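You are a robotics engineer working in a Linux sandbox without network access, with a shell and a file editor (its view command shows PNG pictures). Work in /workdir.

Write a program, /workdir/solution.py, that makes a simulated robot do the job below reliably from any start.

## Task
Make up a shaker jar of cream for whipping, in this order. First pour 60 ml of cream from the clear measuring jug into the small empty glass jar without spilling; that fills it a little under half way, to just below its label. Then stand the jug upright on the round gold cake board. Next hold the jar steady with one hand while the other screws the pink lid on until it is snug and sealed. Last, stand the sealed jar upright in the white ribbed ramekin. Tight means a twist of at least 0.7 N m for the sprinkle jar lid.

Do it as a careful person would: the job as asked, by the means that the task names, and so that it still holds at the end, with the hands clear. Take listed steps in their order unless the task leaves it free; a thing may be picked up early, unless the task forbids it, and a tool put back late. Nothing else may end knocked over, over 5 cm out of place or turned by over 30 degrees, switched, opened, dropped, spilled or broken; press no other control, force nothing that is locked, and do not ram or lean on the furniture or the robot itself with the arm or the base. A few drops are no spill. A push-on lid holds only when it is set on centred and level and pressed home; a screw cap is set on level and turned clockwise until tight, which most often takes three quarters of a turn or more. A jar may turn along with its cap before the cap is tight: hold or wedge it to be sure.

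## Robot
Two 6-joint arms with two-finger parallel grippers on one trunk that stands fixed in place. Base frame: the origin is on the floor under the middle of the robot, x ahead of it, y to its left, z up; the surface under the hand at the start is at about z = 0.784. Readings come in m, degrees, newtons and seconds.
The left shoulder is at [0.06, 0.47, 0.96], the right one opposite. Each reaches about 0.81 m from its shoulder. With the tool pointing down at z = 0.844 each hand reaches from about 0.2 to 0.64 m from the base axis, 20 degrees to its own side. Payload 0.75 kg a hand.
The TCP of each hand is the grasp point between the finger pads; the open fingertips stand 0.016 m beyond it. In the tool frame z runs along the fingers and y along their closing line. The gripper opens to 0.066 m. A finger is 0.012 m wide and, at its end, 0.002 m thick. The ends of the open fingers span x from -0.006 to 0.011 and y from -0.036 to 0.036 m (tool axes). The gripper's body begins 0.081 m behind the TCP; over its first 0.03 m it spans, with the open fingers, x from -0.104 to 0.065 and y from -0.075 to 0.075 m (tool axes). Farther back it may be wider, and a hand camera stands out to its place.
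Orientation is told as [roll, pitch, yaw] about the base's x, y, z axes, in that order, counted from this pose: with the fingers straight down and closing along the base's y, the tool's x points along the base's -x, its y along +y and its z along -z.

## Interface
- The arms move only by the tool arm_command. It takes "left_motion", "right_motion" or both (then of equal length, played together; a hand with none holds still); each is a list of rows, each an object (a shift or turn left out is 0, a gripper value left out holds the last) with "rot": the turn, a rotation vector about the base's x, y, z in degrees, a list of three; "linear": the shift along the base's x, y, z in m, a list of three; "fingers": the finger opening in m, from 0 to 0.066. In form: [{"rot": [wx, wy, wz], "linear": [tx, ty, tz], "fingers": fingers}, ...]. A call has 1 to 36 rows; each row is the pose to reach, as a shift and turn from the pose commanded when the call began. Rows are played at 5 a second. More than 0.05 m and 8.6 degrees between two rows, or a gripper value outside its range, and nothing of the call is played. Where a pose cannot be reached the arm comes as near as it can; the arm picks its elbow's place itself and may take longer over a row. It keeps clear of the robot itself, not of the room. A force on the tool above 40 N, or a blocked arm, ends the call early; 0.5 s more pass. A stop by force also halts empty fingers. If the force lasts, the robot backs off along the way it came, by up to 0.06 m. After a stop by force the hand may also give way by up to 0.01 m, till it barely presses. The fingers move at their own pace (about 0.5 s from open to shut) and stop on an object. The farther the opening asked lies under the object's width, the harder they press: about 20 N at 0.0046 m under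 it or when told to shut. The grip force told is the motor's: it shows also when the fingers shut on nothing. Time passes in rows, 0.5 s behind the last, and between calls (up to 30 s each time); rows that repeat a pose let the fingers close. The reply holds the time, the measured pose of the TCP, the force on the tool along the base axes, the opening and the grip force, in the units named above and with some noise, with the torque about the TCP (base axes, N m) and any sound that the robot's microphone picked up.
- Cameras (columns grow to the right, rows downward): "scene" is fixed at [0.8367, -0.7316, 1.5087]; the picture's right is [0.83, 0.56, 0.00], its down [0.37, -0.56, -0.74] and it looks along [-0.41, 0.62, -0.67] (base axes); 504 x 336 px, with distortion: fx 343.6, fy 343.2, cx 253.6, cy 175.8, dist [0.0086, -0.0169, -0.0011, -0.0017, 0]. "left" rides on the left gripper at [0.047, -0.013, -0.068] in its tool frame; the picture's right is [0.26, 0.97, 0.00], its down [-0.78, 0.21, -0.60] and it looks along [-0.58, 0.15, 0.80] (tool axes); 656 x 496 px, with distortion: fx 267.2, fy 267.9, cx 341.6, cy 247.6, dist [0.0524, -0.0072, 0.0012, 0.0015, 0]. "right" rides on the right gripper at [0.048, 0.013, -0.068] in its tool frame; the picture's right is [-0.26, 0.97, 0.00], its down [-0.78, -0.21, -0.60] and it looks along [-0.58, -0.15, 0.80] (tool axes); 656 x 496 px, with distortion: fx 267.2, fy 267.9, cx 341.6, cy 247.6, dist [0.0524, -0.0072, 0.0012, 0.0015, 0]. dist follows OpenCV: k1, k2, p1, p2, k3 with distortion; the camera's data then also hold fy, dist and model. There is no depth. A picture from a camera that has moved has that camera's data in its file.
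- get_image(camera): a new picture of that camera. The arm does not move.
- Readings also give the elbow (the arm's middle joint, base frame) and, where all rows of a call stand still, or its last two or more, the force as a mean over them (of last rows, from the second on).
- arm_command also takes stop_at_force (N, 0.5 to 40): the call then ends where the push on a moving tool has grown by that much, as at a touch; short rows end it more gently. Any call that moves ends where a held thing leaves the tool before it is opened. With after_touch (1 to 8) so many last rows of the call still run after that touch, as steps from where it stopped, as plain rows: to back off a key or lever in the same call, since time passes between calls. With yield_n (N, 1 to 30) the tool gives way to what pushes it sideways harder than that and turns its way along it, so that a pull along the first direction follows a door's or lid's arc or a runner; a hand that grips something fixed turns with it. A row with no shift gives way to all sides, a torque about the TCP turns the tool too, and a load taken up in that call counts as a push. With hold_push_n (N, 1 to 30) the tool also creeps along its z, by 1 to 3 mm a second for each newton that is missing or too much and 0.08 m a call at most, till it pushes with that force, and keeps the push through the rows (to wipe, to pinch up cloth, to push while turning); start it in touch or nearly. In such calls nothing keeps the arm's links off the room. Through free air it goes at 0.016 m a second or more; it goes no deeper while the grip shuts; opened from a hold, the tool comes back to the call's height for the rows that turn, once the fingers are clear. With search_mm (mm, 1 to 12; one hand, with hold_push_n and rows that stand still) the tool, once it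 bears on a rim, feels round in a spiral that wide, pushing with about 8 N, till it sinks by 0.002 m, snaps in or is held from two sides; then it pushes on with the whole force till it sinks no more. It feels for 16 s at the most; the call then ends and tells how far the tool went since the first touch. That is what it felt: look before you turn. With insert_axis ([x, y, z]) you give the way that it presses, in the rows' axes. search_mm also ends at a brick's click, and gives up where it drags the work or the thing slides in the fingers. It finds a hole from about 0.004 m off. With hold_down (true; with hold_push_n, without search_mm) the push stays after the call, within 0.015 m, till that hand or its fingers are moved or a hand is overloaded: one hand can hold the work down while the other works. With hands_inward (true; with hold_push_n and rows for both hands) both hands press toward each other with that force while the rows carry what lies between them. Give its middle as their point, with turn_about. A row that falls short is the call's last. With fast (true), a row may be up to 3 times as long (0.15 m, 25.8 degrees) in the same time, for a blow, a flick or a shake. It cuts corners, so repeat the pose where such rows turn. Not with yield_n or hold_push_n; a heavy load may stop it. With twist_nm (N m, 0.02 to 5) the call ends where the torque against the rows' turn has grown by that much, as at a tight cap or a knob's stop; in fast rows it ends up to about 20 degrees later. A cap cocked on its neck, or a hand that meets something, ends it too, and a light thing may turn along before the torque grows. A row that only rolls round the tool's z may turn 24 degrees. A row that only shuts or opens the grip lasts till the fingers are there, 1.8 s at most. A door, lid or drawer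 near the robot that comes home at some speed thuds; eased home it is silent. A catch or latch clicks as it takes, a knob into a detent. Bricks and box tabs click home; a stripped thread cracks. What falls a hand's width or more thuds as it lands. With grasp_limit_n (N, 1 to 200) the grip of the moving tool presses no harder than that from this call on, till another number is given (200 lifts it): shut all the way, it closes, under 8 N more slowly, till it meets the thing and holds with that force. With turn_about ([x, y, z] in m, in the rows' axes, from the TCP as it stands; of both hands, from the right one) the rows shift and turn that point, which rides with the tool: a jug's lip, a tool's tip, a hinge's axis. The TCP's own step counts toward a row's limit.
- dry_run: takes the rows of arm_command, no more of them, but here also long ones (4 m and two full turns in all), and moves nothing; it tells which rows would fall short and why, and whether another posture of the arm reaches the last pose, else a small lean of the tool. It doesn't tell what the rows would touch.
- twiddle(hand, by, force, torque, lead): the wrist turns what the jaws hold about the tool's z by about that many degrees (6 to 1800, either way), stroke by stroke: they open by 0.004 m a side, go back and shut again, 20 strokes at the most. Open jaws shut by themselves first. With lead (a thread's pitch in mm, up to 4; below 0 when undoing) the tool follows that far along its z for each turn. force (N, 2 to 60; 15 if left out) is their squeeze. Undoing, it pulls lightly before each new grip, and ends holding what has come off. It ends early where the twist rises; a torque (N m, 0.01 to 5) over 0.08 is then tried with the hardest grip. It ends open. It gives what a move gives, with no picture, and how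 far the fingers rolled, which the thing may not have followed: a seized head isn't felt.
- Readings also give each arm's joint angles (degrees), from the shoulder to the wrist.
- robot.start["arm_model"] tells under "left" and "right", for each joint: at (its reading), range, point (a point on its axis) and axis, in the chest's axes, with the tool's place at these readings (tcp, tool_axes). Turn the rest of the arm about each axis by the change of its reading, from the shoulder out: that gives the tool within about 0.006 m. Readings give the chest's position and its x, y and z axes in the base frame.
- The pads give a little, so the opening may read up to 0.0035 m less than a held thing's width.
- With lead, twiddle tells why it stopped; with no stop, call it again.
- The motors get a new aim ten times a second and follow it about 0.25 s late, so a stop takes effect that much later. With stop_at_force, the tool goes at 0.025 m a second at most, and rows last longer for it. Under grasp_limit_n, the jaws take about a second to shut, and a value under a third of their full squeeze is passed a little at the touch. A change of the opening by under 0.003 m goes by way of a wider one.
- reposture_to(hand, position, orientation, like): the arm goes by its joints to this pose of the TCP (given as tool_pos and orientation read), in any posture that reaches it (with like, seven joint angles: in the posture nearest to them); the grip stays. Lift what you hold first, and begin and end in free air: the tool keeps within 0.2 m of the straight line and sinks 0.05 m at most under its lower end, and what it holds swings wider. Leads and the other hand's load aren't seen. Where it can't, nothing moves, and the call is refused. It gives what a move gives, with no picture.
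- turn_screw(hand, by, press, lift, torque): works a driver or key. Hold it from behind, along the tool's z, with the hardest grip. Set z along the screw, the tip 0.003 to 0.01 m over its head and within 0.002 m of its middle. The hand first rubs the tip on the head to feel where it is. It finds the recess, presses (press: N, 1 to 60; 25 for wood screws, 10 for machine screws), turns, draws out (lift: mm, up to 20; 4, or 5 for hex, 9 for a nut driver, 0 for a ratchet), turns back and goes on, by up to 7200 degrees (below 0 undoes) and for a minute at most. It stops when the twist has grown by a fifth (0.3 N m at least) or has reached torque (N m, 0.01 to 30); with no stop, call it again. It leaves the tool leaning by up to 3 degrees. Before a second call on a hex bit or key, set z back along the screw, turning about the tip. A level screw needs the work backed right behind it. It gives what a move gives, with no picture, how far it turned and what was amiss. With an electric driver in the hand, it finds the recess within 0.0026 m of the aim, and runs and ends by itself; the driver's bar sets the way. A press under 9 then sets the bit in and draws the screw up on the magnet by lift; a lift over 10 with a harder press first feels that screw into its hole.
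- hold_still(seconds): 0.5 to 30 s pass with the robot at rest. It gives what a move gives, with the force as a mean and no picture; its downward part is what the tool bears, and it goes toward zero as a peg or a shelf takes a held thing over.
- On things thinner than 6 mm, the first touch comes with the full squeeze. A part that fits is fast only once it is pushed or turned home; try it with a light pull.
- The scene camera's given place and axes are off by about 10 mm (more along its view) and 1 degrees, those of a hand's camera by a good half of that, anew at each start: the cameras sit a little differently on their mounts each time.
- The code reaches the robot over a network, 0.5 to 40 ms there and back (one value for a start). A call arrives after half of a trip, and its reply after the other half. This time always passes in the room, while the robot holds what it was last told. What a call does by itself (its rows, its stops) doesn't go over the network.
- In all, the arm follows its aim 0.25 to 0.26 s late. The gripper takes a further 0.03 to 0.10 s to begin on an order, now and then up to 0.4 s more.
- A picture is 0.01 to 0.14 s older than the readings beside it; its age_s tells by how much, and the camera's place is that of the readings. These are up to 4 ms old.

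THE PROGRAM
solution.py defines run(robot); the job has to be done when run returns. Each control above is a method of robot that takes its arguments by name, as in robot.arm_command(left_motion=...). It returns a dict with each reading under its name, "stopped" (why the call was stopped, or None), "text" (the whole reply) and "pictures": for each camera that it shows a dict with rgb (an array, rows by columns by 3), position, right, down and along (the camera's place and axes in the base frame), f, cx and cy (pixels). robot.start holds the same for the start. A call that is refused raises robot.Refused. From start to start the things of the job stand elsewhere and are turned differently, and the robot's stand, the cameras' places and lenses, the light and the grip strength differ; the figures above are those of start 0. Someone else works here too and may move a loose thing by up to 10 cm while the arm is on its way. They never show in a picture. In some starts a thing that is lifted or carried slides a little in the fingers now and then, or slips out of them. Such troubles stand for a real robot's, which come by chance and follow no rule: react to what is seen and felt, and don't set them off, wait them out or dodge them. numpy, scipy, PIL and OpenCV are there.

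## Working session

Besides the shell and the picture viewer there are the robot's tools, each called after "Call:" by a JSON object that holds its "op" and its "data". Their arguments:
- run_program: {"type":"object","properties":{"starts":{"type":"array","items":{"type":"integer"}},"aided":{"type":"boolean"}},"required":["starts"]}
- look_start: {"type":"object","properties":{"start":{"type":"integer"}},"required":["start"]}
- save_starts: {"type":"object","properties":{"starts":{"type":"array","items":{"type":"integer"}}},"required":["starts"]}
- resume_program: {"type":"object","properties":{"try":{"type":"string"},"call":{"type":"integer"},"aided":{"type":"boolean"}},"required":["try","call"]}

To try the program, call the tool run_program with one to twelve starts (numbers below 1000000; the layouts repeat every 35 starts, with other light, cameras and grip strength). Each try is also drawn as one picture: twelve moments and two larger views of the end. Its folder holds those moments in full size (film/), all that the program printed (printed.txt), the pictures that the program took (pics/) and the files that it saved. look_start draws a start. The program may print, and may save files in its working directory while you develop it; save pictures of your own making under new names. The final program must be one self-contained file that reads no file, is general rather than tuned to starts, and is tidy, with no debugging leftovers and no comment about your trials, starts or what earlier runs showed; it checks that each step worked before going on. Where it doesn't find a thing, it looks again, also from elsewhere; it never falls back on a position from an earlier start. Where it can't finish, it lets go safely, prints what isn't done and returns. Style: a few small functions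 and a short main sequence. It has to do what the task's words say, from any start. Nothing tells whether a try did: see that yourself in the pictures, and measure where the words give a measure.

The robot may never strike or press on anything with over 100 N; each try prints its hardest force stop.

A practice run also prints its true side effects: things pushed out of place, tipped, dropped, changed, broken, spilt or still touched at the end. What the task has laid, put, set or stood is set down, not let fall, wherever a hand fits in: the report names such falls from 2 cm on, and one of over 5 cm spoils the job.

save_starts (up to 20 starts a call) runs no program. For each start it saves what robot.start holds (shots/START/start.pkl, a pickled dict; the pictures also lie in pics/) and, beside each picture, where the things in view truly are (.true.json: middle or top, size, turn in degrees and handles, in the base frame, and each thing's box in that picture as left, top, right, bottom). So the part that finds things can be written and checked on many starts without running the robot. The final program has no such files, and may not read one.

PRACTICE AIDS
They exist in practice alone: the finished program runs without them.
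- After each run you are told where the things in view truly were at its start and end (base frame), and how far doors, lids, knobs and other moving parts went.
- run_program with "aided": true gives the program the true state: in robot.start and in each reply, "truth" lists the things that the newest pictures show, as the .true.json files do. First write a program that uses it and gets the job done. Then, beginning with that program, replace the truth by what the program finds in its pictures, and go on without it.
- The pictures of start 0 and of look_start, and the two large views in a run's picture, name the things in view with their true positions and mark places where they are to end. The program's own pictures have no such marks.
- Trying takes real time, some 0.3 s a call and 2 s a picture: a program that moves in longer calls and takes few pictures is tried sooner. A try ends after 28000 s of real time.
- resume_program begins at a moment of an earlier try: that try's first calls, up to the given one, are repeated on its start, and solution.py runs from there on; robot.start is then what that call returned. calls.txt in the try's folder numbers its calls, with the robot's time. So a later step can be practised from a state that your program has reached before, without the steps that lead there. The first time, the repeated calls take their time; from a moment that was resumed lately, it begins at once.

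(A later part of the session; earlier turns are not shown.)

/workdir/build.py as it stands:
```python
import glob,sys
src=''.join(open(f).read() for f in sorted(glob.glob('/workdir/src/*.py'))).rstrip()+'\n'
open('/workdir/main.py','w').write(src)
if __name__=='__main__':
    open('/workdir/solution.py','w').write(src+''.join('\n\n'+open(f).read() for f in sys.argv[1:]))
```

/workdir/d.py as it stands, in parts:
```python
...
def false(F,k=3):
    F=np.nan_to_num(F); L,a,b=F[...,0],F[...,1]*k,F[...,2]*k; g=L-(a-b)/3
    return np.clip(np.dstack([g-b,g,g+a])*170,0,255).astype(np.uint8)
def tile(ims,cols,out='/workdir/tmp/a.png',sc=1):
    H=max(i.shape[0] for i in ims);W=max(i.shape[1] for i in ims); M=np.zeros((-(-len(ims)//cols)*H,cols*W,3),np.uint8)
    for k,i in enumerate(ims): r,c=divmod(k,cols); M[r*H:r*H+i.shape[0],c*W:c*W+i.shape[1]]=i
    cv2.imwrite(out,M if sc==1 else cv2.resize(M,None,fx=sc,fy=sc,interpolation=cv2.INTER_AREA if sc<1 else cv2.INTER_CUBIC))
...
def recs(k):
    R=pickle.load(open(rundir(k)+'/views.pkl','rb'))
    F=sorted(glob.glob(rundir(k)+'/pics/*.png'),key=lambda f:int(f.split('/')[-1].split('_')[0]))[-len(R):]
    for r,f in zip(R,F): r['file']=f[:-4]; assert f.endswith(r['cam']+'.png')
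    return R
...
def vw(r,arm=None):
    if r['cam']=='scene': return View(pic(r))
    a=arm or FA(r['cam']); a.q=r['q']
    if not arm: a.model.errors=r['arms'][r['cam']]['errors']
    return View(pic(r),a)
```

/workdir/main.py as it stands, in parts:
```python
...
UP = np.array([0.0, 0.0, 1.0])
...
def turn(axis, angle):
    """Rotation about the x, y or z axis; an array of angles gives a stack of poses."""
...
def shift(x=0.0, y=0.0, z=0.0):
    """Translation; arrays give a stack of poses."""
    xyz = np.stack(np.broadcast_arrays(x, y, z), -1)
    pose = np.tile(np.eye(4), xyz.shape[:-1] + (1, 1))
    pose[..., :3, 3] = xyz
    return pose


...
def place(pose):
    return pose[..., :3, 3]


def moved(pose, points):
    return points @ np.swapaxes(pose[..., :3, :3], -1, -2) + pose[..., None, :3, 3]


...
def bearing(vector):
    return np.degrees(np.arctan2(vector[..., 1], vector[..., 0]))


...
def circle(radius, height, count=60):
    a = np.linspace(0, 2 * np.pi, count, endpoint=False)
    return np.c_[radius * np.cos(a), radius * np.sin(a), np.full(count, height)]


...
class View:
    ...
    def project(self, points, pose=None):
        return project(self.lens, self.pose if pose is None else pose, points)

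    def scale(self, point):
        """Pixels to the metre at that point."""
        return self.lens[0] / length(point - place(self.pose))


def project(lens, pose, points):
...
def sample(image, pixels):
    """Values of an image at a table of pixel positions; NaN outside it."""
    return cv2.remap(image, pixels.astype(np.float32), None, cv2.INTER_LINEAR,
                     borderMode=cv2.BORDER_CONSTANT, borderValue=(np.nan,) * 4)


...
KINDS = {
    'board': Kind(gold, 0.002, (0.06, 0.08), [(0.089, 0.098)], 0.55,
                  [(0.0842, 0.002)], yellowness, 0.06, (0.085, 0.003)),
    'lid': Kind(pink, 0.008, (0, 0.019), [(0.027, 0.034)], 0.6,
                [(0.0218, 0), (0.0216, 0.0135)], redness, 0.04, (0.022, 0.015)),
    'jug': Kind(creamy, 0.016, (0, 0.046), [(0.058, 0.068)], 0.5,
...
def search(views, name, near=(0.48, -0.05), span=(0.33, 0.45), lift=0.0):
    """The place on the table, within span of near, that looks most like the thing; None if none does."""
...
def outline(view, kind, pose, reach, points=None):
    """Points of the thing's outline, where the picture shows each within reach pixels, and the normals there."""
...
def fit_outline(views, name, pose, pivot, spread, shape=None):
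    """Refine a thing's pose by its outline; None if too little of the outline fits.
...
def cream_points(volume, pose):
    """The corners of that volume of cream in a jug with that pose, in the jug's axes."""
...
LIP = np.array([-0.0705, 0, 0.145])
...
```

```bash
cd /workdir && cat > sh.py <<'E'
import sys,re,glob
k=sys.argv[1]; f=sorted(glob.glob(f'/workdir/runs/{k}*' if k[:3].isdigit() else f'/workdir/runs/*{k}'))[-1]+'/o.txt'; a=int(sys.argv[2]) if len(sys.argv)>2 else 0; b=int(sys.argv[3]) if len(sys.argv)>3 else 9999; n=0
for l in open(f):
    m=re.match(r'(\d+) ',l)
    if m: n=int(m[1])
    if a<=n<=b and not re.search(r'view\s*$',l):
        l=re.sub(r'(\w+>)+(\w+>\w+)',r'\2',l); l=l.replace('np.int64',''); l=re.sub(r' +',' ',l).replace('rows ','r'); print(l.rstrip()[:230])
E
python sh.py 015_start6 72 198
```

```text
72 79.5 l grasp>set_fingers r2 p [366.7 465.3 400.7] q6 -0 gap 66.0 0N tz -0.02
73 82.0 r travel>jump r0 p [227.6 96. 273.5] q6 65 gap 66.0 0N tz -0.19
74 84.5 r travel>swing r9 p [229.4 106.6 139.8] q6 65 gap 66.0 0N tz -0.13
75 87.0 l travel>jump r0 p [405.6 182.3 278.6] q6 -136 gap 66.0 0N tz -0.15
76 90.3 l travel>swing r14 p [408.3 177.3 77.7] q6 -137 gap 66.0 0N tz -0.06
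 FIT lid ((62), 62) [ 0. 0. 0. -10.3 -5.2 0. ] ~lid(405.8,210.8,7.5 y0.0 t0.0)
79 93.2 l grasp>glide r6 p [408.5 192.2 46.9] q6 -137 gap 66.0 0N tz -0.11
80 94.5 l grasp>settle r4 p [407.7 194. 47.9] q6 -138 gap 66.0 0N tz 0.18
81 95.9 l grasp>settle r4 p [408.3 191.7 46.5] q6 -137 gap 66.0 0N tz 0.09
82 97.2 l grasp>settle r4 p [408.5 194. 47.2] q6 -138 gap 66.0 0N tz 0.05
83 98.7 l grasp>settle r4 p [407.3 192.8 47.1] q6 -138 gap 66.0 0N tz 0.02
 FIT lid ((48), 48) [ 0. 0. 0. 10.7 3.8 0. ] ~lid(405.8,210.8,7.5 y0.0 t0.0)
86 102.1 l grasp>glide r9 p [407.5 206.7 19.8] q6 -138 gap 66.0 0N tz -0.13
87 103.7 l grasp>set_fingers r2 p [407.6 206.7 19.8] q6 -138 gap 42.5 23N tz 0.11
88 105.9 l pick_up>glide r7 p [407.7 207.2 34.7] q6 -137 gap 42.5 24N tz -0.08 ~lid(407.7,211.1,25.1 y89.8 t0.1) lid(400,216,22 y-90 t0)
 FIT lid ((38), 38) [0. 0. 0. 0.2 0.2 4.4] ~lid(407.6,212.6,21.1 y89.8 t0.1)
91 109.4 r travel>swing r9 p [225.6 99.2 268.4] q6 66 gap 66.0 0N tz -0.19
92 111.5 r travel>jump r0 p [338.8 -80.8 265.7] q6 -41 gap 66.0 0N tz 0.14 lid(400,216,23 y-90 t0)
93 113.4 r travel>swing r7 p [344.6 -77.6 192.6] q6 -41 gap 66.0 0N tz -0.16
 PLAN lid left +1 ['LID1'] [408.1 211. ]->[420. 200.] turn 2 h18 r20
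94 115.2 l transfer>carry r6 p [420.3 193.3 40.7] q6 -138 gap 42.5 23N tz 0.09 ~lid(419.9,198.7,27.0 y91.8 t0.2) lid(412,202,28 y-88 t0)
 FIT lid ((42), 42) [ 0. 0. 0. -0.4 0.4 -1. ] ~lid(419.7,198.8,28.0 y91.8 t0.2)
97 118.0 l put_down>glide r6 p [421.7 193.9 29. ] q6 -138 gap 42.5 23N tz -0.14 ~lid(421.0,199.3,16.3 y91.9 t0.2) lid(414,202,16 y-88 t0)
98 120.4 l put_down>glide r9 p [420.6 194.4 19.6] q6 -139 gap 42.5 23N tz 0.03 ~lid(419.9,199.8,7.0 y91.8 t0.1) lid(413,203,7 y-88 t0)
99 121.5 l let_go>set_fingers r2 p [420.5 194.4 19.5] q6 -139 gap 65.5 0N tz 0.04 ~lid(419.8,199.8,6.9 y91.8 t0.1)
100 123.8 l let_go>glide r9 p [419.8 166.5 78.1] q6 -137 gap 65.5 0N tz 0.06
 FIT lid ((62), 62) [ 0. 0. 0. -10. 2.5 0. ] ~lid(419.8,197.9,7.5 y91.8 t0.0)
103 126.9 r travel>swing r7 p [338.9 -82.9 271.7] q6 -41 gap 66.0 0N tz -0.10
104 128.7 r travel>jump r0 p [ 366.4 -466.8 388.6] q6 -1 gap 66.0 0N tz 0.04
105 132.0 l travel>swing r13 p [417.9 168.4 272.5] q6 -137 gap 65.5 0N tz -0.14
106 134.5 l travel>jump r0 p [369.3 464.8 397.7] q6 -0 gap 65.5 0N tz 0.08
 PLAN jug right -1 ['HANDLE0'] [ 283.7 -104.6]->[442.8 12.1] turn -22 h27 r20
107 136.3 r grasp>set_fingers r2 p [ 365.5 -469.1 391. ] q6 -0 gap 34.1 0N tz 0.05
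108 138.3 l travel>jump r0 p [303.7 4.3 276.3] q6 51 gap 65.5 0N tz 0.00
109 140.5 l travel>swing r8 p [308.5 -7.6 168.4] q6 52 gap 65.5 0N tz 0.03
110 144.5 r travel>jump r0 p [ 369.4 -174.3 276.9] q6 17 gap 34.1 0N tz -0.34
111 147.8 r travel>swing r14 p [ 371.8 -172.8 99.1] q6 17 gap 34.1 0N tz -0.02
 FIT jug ((91), 92) [0. 0. 0. 1.4 7.9 0. ] ~jug(298.8,-107.0,72.5 y-8.0 t0.0)
114 150.7 r grasp>glide r6 p [ 375.5 -138.8 94.4] q6 18 gap 34.1 0N tz -0.19
115 152.0 r grasp>settle r4 p [ 377.4 -138.6 97.6] q6 17 gap 34.1 0N tz 0.05
116 153.4 r grasp>settle r4 p [ 374.6 -138.3 96.2] q6 18 gap 34.1 0N tz 0.14
117 154.7 r grasp>settle r4 p [ 376. -138.3 97.1] q6 18 gap 34.1 0N tz -0.02
 FIT jug ((90), 92) [0. 0. 0. 1.4 7.9 0. ] ~jug(298.8,-107.0,72.5 y-8.0 t0.0)
120 158.2 r grasp>glide r9 p [ 381.1 -104.8 92.7] q6 19 gap 34.1 0N tz -0.11
121 159.3 r grasp>set_fingers r2 p [ 381. -104.6 93. ] q6 20 gap 4.6 23N tz 0.08 jug(295,-104,72 y-8 t0)
122 161.5 r pick_up>glide r8 p [ 378. -104.7 106.3] q6 20 gap 4.3 23N tz -0.06 ~jug(296.5,-107.2,83.9 y-7.6 t1.3) jug(293,-105,81 y-7 t3)
123 162.8 r pick_up>settle r4 p [ 380.9 -104. 111.8] q6 21 gap 4.3 23N tz 0.08 ~jug(299.2,-105.5,90.1 y-8.0 t0.3) jug(295,-104,87 y-8 t3)
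 FIT jug ((92), 92) [ 0. 0.5 -1.2 2.5 -3.2 0. ] ~jug(302.6,-106.4,86.0 y-8.0 t1.4)
126 166.1 l travel>swing r8 p [305.2 -1.6 264.3] q6 52 gap 65.5 0N tz -0.05
127 168.2 l travel>jump r0 p [297.9 102.2 269.2] q6 -57 gap 65.5 0N tz 0.25
128 170.8 l travel>swing r10 p [299.5 94.5 149.5] q6 -57 gap 65.5 0N tz -0.10 jug(294,-104,87 y-8 t3)
 FIT jar ((54), 60) [ 0. 0. 0. -0.7 0.1 0. ] ~jar(343.5,69.7,46.5 y0.0 t0.0)
 PLAN jug right -1 ['HANDLE0'] [ 283.7 -104.6]->[442.8 12.1] turn -22 h27 r20
131 176.8 r pour_cream>carry r22 p [527.3 -23.5 116.6] q6 24 gap 4.3 23N tz -0.19 ~jug(453.3,3.4,92.9 y-29.8 t0.8) jug(446,8,93 y-30 t1)
132 177.9 inspect>view jug(447,8,93 y-30 t1)
 FIT jug ((68), 72) [ 0.4 -0.6 -2.1 -2.8 0.7 0.2] ~jug(454.2,4.1,92.9 y-30.0 t2.1)
134 185.7 r pour_cream>tilt_jug r36 p [477.3 6.7 210. ] q6 -34 gap 4.3 23N tz 0.03 ~jug(443.4,10.9,135.5 y-29.4 t52.0) jug(437,14,134 y-29 t51)
135 187.1 r pour_cream>tilt_jug r4 p [474.4 8.3 213.1] q6 -36 gap 4.3 23N tz -0.06 ~jug(441.8,11.9,138.0 y-29.6 t53.1) jug(435,15,137 y-29 t52)
136 188.4 r pour_cream>settle r4 p [472.9 8.7 221.9] q6 -37 gap 4.3 23N tz -0.04 ~jug(441.9,12.2,146.1 y-30.1 t54.2) jug(436,15,144 y-30 t53)
137 189.7 r pour_cream>settle r4 p [472.7 9.4 219.9] q6 -37 gap 4.3 23N tz -0.08 ~jug(441.1,13.0,144.4 y-30.0 t53.8) jug(435,16,143 y-30 t53)
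 FIT jug ((42), 48) [ 3. 0.6 2.4 4.8 -0.1 -5.2] ~jug(440.6,11.8,142.7 y-35.2 t51.6)
 FIT jar ((58), 60) [ 0. 0. 0. -0.5 -0.1 0. ] ~jar(343.7,69.6,46.5 y0.0 t0.0)
142 194.5 l travel>swing r10 p [297.6 105. 275.1] q6 -57 gap 65.5 0N tz -0.20 jug(435,16,144 y-30 t53)
143 197.1 l travel>jump r0 p [289.1 113.7 285.7] q6 11 gap 65.5 0N tz -0.20
144 200.7 l travel>swing r15 p [288. 113.2 62.4] q6 11 gap 65.5 0N tz 0.11
147 204.7 r pour_cream>tilt_jug r12 p [456.6 26.5 224.9] q6 -45 gap 4.3 24N tz -0.13 ~jug(433.8,18.4,144.5 y-29.9 t60.8) jug(428,23,145 y-23 t62)
148 206.1 r fill>tilt_jug r4 p [455.9 26.1 226. ] q6 -46 gap 4.3 23N tz 0.16 ~jug(433.8,17.4,145.5 y-29.7 t61.4) jug(428,22,146 y-23 t63)
 LEVEL 30.8
150 207.5 r fill>tilt_jug r4 p [454.6 25.7 229.3] q6 -47 gap 4.3 24N tz -0.03 ~jug(433.9,17.1,148.5 y-30.5 t62.2) jug(428,21,149 y-24 t63)
 LEVEL 31.3
152 209.0 r fill>tilt_jug r4 p [453.5 26.8 228.2] q6 -47 gap 4.3 23N tz 0.08 ~jug(432.4,17.7,147.5 y-29.7 t62.2) jug(426,22,148 y-23 t63)
 LEVEL 30.3
154 210.4 r fill>tilt_jug r4 p [454.8 25.5 230.9] q6 -49 gap 4.3 23N tz 0.08 ~jug(434.5,16.5,150.0 y-30.8 t62.7) jug(429,21,150 y-24 t64)
 LEVEL 30.3
156 211.8 r fill>tilt_jug r4 p [452.3 27.2 229.8] q6 -48 gap 4.3 23N tz 0.12 ~jug(432.2,17.3,148.9 y-29.4 t63.0) jug(427,22,149 y-22 t64)
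 LEVEL 30.3
158 213.2 r fill>tilt_jug r4 p [452.5 28.2 232.8] q6 -49 gap 4.3 23N tz -0.13 ~jug(433.3,18.8,151.7 y-30.7 t63.5) jug(427,23,152 y-24 t65)
 LEVEL 31.3
160 214.6 r fill>tilt_jug r4 p [451. 28.8 231.8] q6 -49 gap 4.3 23N tz -0.01 ~jug(432.3,18.6,150.6 y-29.9 t64.0) jug(426,23,151 y-23 t65)
 LEVEL 30.5
162 216.1 r fill>tilt_jug r4 p [451.7 27.9 230.3] q6 -50 gap 4.3 23N tz -0.02 ~jug(432.8,17.1,149.2 y-29.3 t64.1) jug(427,22,149 y-22 t65)
 LEVEL 32.5
164 217.5 r fill>tilt_jug r4 p [450.1 29. 233.2] q6 -50 gap 4.3 23N tz -0.02 ~jug(431.9,18.5,151.9 y-30.1 t64.4) jug(426,23,152 y-23 t66)
 LEVEL 30.8
166 218.9 r fill>tilt_jug r4 p [450.8 28.7 233.7] q6 -51 gap 4.3 23N tz 0.03 ~jug(433.1,18.0,152.4 y-30.4 t64.8) jug(427,22,152 y-23 t66)
 LEVEL 32.5
168 220.3 r fill>tilt_jug r4 p [449.1 29.9 232.8] q6 -51 gap 4.3 23N tz -0.01 ~jug(431.7,18.6,151.5 y-29.5 t65.2) jug(426,23,152 y-22 t66)
 LEVEL 32.5
170 221.7 r fill>tilt_jug r4 p [446.5 31.7 236.1] q6 -52 gap 4.3 23N tz -0.05 ~jug(429.7,20.6,154.6 y-30.2 t65.4) jug(424,25,155 y-23 t67)
 LEVEL 32.8
172 223.1 r fill>tilt_jug r4 p [448.1 30. 234.5] q6 -53 gap 4.3 23N tz -0.16 ~jug(431.5,18.4,153.0 y-29.9 t65.9) jug(426,23,153 y-22 t67)
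 LEVEL 33.0
174 224.5 r fill>tilt_jug r4 p [448.2 30.9 236.9] q6 -53 gap 4.3 23N tz 0.03 ~jug(432.4,19.3,155.3 y-30.5 t66.3) jug(426,24,155 y-22 t67)
 LEVEL 32.8
176 225.9 r fill>tilt_jug r4 p [444.7 31.1 238.4] q6 -54 gap 4.3 23N tz -0.07 ~jug(429.2,19.2,156.8 y-30.2 t66.6) jug(423,23,157 y-22 t68)
 LEVEL 33.5
178 227.4 r fill>tilt_jug r4 p [444.9 31.9 237.7] q6 -54 gap 4.3 23N tz -0.07 ~jug(429.7,19.6,156.1 y-29.8 t66.9) jug(424,24,156 y-22 t68)
 LEVEL 33.3
180 228.8 r fill>tilt_jug r4 p [445.5 31.7 237.8] q6 -55 gap 4.3 23N tz -0.04 ~jug(430.9,19.0,156.2 y-29.8 t67.4) jug(425,23,157 y-21 t68)
 LEVEL 32.5
182 230.2 r fill>tilt_jug r4 p [445. 31.9 238.9] q6 -55 gap 4.3 23N tz 0.07 ~jug(430.6,19.2,157.2 y-30.1 t67.5) jug(425,24,157 y-22 t69)
 LEVEL 32.8
184 231.6 r fill>tilt_jug r4 p [442. 34.1 240.6] q6 -56 gap 4.3 23N tz 0.09 ~jug(428.3,21.2,158.8 y-30.2 t68.0) jug(422,25,159 y-22 t69)
 LEVEL 30.8
186 233.0 r fill>tilt_jug r4 p [443. 33.1 239.7] q6 -57 gap 4.3 23N tz -0.01 ~jug(429.5,19.6,158.0 y-29.7 t68.4) jug(424,24,158 y-21 t69)
 LEVEL 33.0
188 234.4 r fill>tilt_jug r4 p [442.5 33.4 242. ] q6 -57 gap 4.3 23N tz -0.04 ~jug(429.6,20.1,160.2 y-30.5 t68.6) jug(424,24,160 y-22 t70)
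 LEVEL 34.0
190 235.8 r fill>tilt_jug r4 p [441.9 34. 242.5] q6 -58 gap 4.3 23N tz -0.10 ~jug(429.5,20.5,160.6 y-30.7 t69.0) jug(424,25,161 y-22 t70)
 LEVEL 36.8
192 237.7 r fill>tilt_jug r6 p [454.8 26.4 225.5] q6 -45 gap 4.3 23N tz 0.04 ~jug(432.3,17.9,145.2 y-29.4 t61.0) jug(426,22,146 y-23 t62)
193 240.2 fill>view jug(427,22,146 y-23 t62)
 LEVEL 37.8
195 248.0 r pour_cream>tilt_jug r36 p [532.6 -17.4 143.9] q6 22 gap 4.3 23N tz -0.22 ~jug(460.0,3.0,107.1 y-29.6 t8.5) jug(454,8,109 y-26 t10)
196 250.2 r pour_cream>tilt_jug r8 p [532.3 -17.8 126.9] q6 28 gap 4.3 23N tz -0.01 ~jug(456.2,4.8,99.8 y-29.7 t1.1) jug(450,9,102 y-26 t3)
197 253.7 l travel>swing r15 p [289.2 113.5 281.3] q6 11 gap 65.5 0N tz -0.11
198 257.4 l travel>jump r0 p [373. 464.3 389. ] q6 -0 gap 65.5 0N tz -0.06 jug(451,9,103 y-26 t3)
STEP park_jug real 750s
TROUBLE no view of the jug @ transfer>watch
Traceback (most recent call last):
 File "solution.py", line 1359, in run
 try: _run(_R(robot))
 ~~~~^^^^^^^^^^^
 File "solution.py", line 1271, in run
 step(cell)
 ~~~~^^^^^^
 File "solution.py", line 1333, in _g
 r = f(*a, **k)
 File "solution.py", line 1183, in park_jug
 transfer(cell, best(plans(cell, 'jug', cell.arms, HANDLE_GRIPS + HANDLE_TOP_GRIPS, goals), 'move the jug'), 'board')
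 ~~~~~~~~^^^^^^^^^^^^^^^^^^^^^^^^^^^^^^^^^^^^^^^^^^^^^^^^^^^^^^^^^^^^^^^^^^^^^^^^^^^^^^^^^^^^^^^^^^^^^^^^^^^^^^^^^^^^
 File "solution.py", line 1043, in transfer
 watch(eye, plan.name, plan.goal, swept(arm, tools, plan.bend), swept(arm, tools[-4:-2], plan.bend))
 ~~~~~^^^^^^^^^^^^^^^^^^^^^^^^^^^^^^^^^^^^^^^^^^^^^^^^^^^^^^^^^^^^^^^^^^^^^^^^^^^^^^^^^^^^^^^^^^^^^^
 File "solution.py", line 887, in watch
 raise Trouble(f'no view of the {name}')
<run_path>.Trouble: no view of the jug

END 198 real 750s {'jug': (0.451, 0.009, 0.887, -26.0, 3), 'jar': (0.336, 0.073, 0.83, -134.0, 0), 'board': (0.525, -0.127, 0.785, -34.0, 0), 'ramekin': (0.558, 0.105, 0.807, 123.0, 0), 'lid': (0.413, 0.203, 0.791, -88.0, 0), 'cup
```

View /workdir/runs/015_start6/film.png

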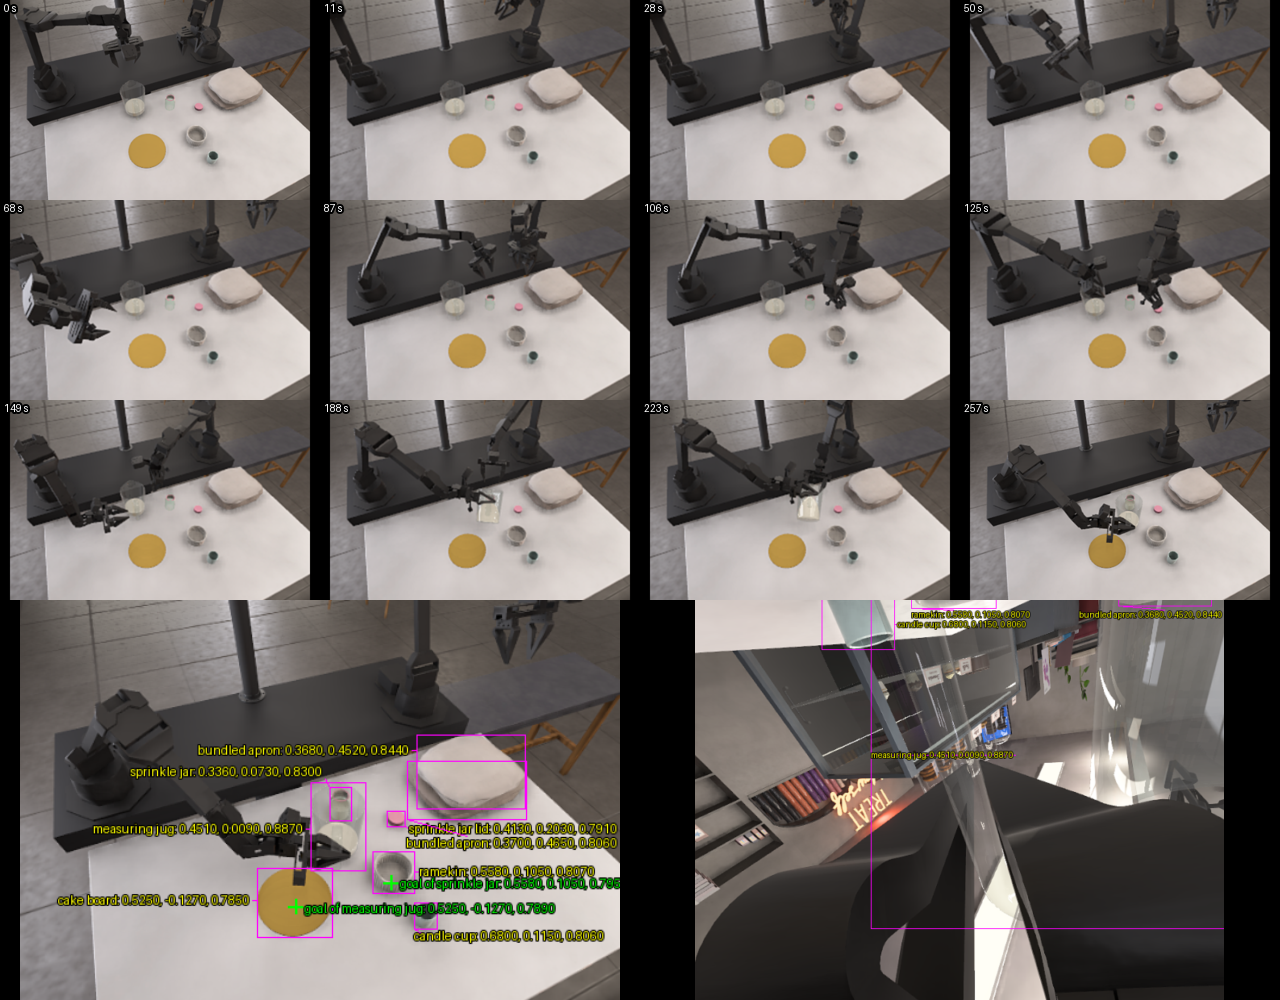

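```bash
cd /workdir && cat >> d.py <<'E'
def crop(v,point,half,size=400,k=1.2,upright=True):
    c,u=v.project(np.array([point,point+.01*UP])); S=size/2/(v.scale(point)*half)
    a=np.arctan2(*(u-c)[::-1])+np.pi/2 if upright else 0; R=S*np.array([[np.cos(a),np.sin(a)],[-np.sin(a),np.cos(a)]]); M=np.c_[R,size/2-R@c]
    im=cv2.warpAffine(false(v.colour,k),M,(size,size),flags=cv2.INTER_CUBIC)
    def dots(px,col=(0,0,255)):
        for x in np.reshape(px,(-1,2)): cv2.circle(im,tuple((M@[*x,1]).round().astype(int)),1,col,-1)
    return im,dots
E
cat > t13.py <<'E'
from d import *
R={r['n']:r for r in recs('015_start6')}; print(list(R)); ims=[]
for n in (133,139):
    r=R[n]; v=vw(r); a=r['arms']['right']; P=a['pose']@np.linalg.inv(a['grip'])
    im,dots=crop(v,place(P@shift(-.02,0,.06)),.15,500)
    pts=cream_points(207e-6,P); p,px,nn=outline(v,KINDS['jug'],P,8,pts); dots(v.project(moved(P,pts))); dots(px,(255,0,0)); dots(v.project(moved(P,np.r_[circle(.06,.145,30),[LIP]])),(0,160,0)); ims.append(im)
ims.append(cv2.resize(cv2.imread(R[171]['file']+'.png')[::-1,::-1],None,fx=.76,fy=.76))
tile(ims,3); ims=[]
for n in (146,159,163,167,171,175,179,183,187,189,191,194):
    r=R[n]; v=vw(r); J=r['things']['jar']; im,dots=crop(v,place(J)+.06*UP,.072,375); ims.append(im)
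    dots(v.project(moved(J,np.array([[0,0,h] for h in np.arange(0,.1,.01)]))))
tile(ims,4,'tmp/b.png')
E
python t13.py
```

```text
[1, 6, 9, 12, 15, 18, 21, 24, 27, 30, 33, 36, 40, 43, 46, 49, 52, 55, 58, 61, 64, 67, 70, 78, 85, 90, 96, 102, 113, 119, 125, 130, 133, 139, 141, 146, 149, 151, 153, 155, 157, 159, 161, 163, 165, 167, 169, 171, 173, 175, 177, 179, 181, 183, 185, 187, 189, 191, 194]
```

View /workdir/tmp/a.png

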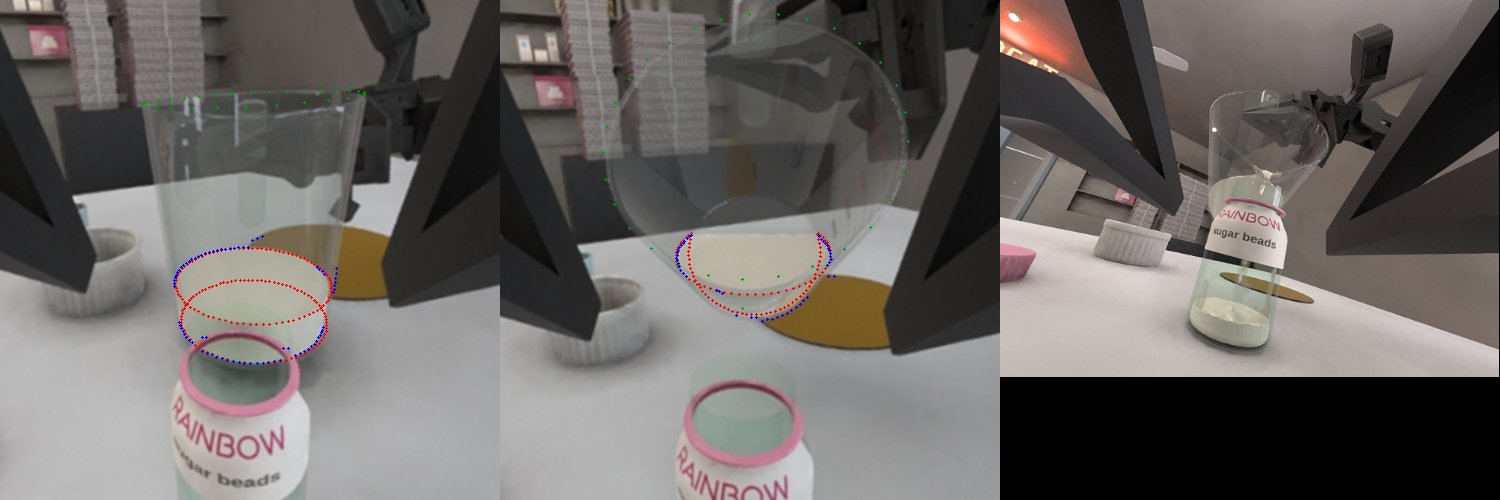

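View /workdir/tmp/b.png

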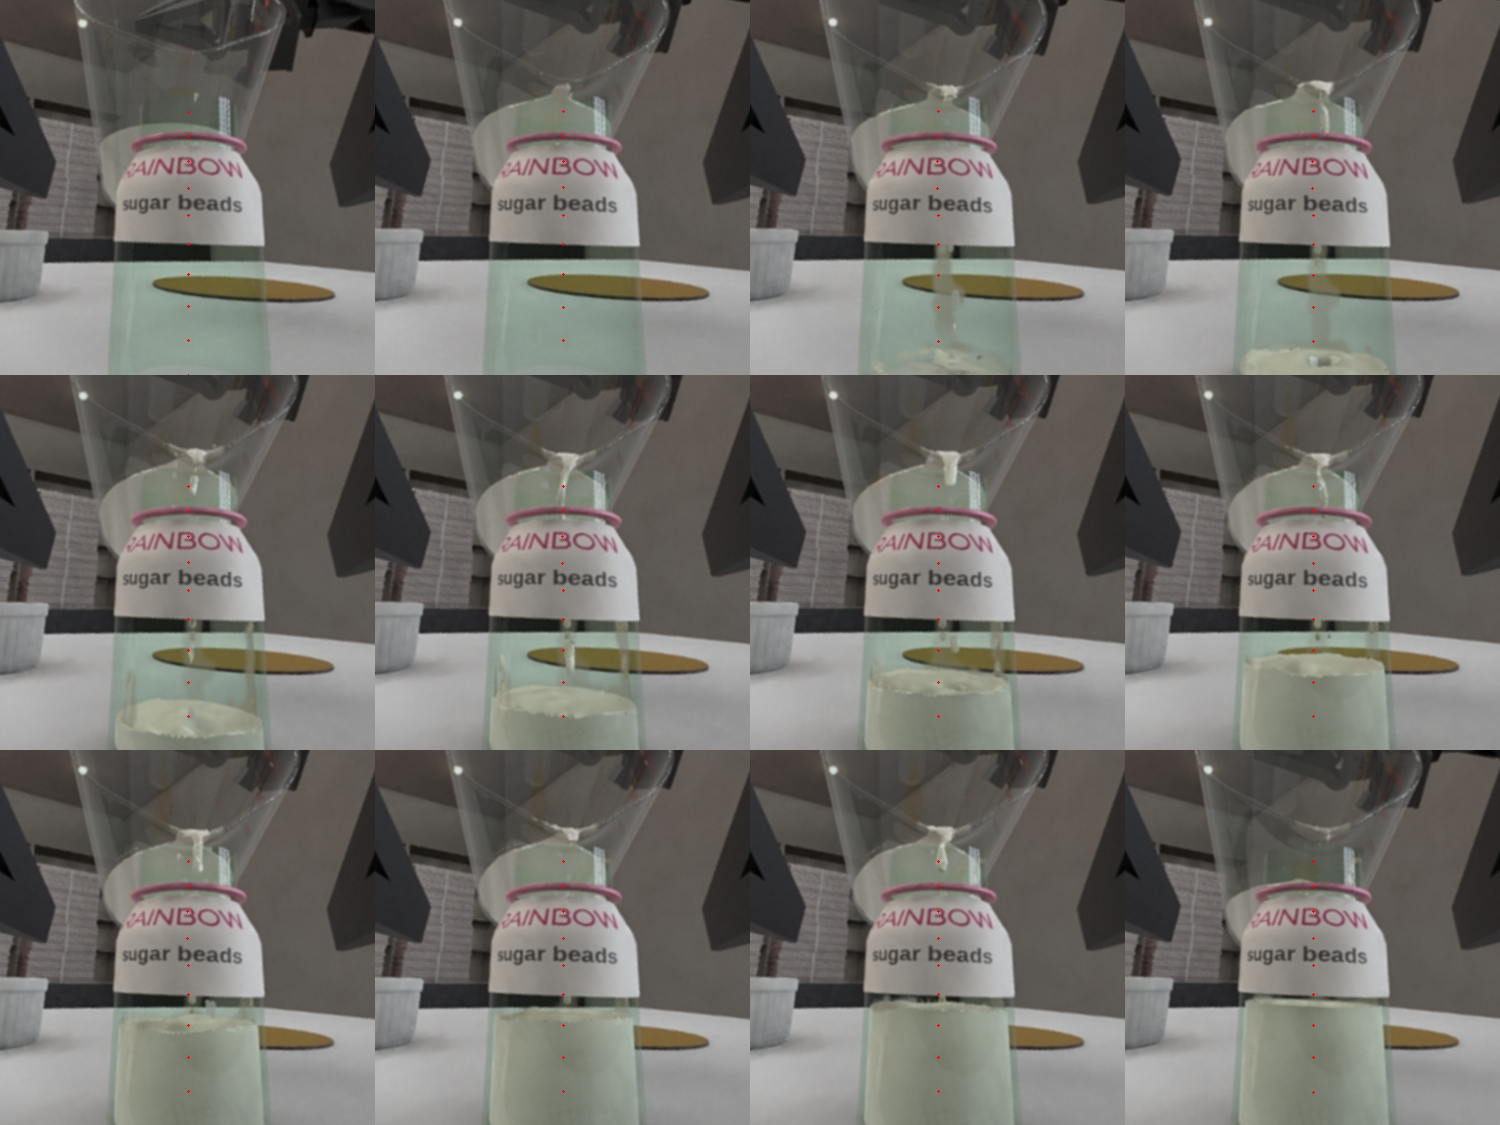

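```bash
cd /workdir && cat > t13.py <<'E'
from d import *
R={r['n']:r for r in recs('015_start6')}; ims=[]
for n in (146,167,194):
    r=R[n]; v=vw(r); J=r['things']['jar']; im,dots=crop(v,place(J)+.025*UP,.042,500,k=2); ims.append(im)
    P=fit_outline([v],'jar',J,J,np.array([0,0,0,.01,.01,.01])); print(fit_outline.last, place(v.pose)-place(J))
    if n!=146: dots(v.project(moved(J,circle(.0245,.003,40))))
    if n==194: dots(v.project(moved(J,circle(.0245,.038,40))))
    dots(v.project(moved(J,circle(.026,0,40))),(255,0,0))
r=R[146]; J=r['things']['jar']
def strip(v):
    heights=np.arange(.003,.045,.00025)
    w=turn('z',bearing(place(J)-place(v.pose))+np.linspace(-60,60,25))
    return sample(v.colour,v.project(place(J)+place(w@shift(.024))+heights[:,None,None]*UP))
S=[strip(vw(R[n])) for n in R if n>=146]
tile(ims,3); a=cv2.imread('tmp/a.png')
b=np.hstack([false(s,2)[::-1] for s in S]); c=np.hstack([np.clip(np.abs(s-S[0])[::-1]*[1000,3000,3000],0,255).astype(np.uint8) for s in S])
cv2.imwrite('tmp/a.png',np.vstack([a,cv2.resize(np.vstack([b,c]),(1500,670))]))
for k in (0,12,16,-1): print(np.median(S[k],1)[::14].T)
E
python t13.py
```

```text
(np.int64(31), 45, array([ 0.   ,  0.   ,  0.   , -0.007,  0.005, -0.003])) [-0.117  0.086  0.042]
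(np.int64(31), 47, array([ 0.   ,  0.   ,  0.   ,  0.002, -0.001, -0.   ])) [-0.116  0.086  0.043]
(np.int64(30), 48, array([ 0.   ,  0.   ,  0.   ,  0.002, -0.001,  0.   ])) [-0.115  0.086  0.044]
[[ 0.878  0.872  0.857  0.842  0.86   0.7    0.501  0.769  0.96   0.168  0.169  0.824]
 [-0.078 -0.078 -0.078 -0.076 -0.079 -0.056  0.051 -0.026 -0.083 -0.016 -0.014  0.017]
 [ 0.054  0.054  0.053  0.052  0.052  0.053  0.225  0.13   0.06   0.016  0.013  0.025]]
[[ 0.939  0.936  0.885  0.835  0.849  0.877  0.546  0.547  0.96   0.641  0.18   0.841]
 [-0.017 -0.014 -0.034 -0.072 -0.077 -0.074  0.029  0.026 -0.082 -0.04  -0.017  0.018]
 [ 0.091  0.093  0.079  0.053  0.054  0.055  0.154  0.179  0.06   0.043  0.019  0.023]]
[[ 0.763  0.757  0.77   0.857  0.898  0.884  0.572  0.563  0.963  0.716  0.178  0.843]
 [-0.022 -0.021 -0.022 -0.014 -0.012 -0.022  0.028  0.03  -0.082 -0.05  -0.012  0.016]
 [ 0.064  0.066  0.065  0.082  0.093  0.086  0.158  0.178  0.063  0.051  0.021  0.025]]
[[ 0.76   0.761  0.777  0.783  0.792  0.795  0.788  0.791  0.775  0.762  0.47   0.841]
 [-0.023 -0.025 -0.026 -0.023 -0.026 -0.024 -0.024 -0.026 -0.025 -0.019 -0.005  0.015]
 [ 0.063  0.065  0.066  0.067  0.068  0.071  0.073  0.072  0.073  0.078  0.058  0.024]]
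```

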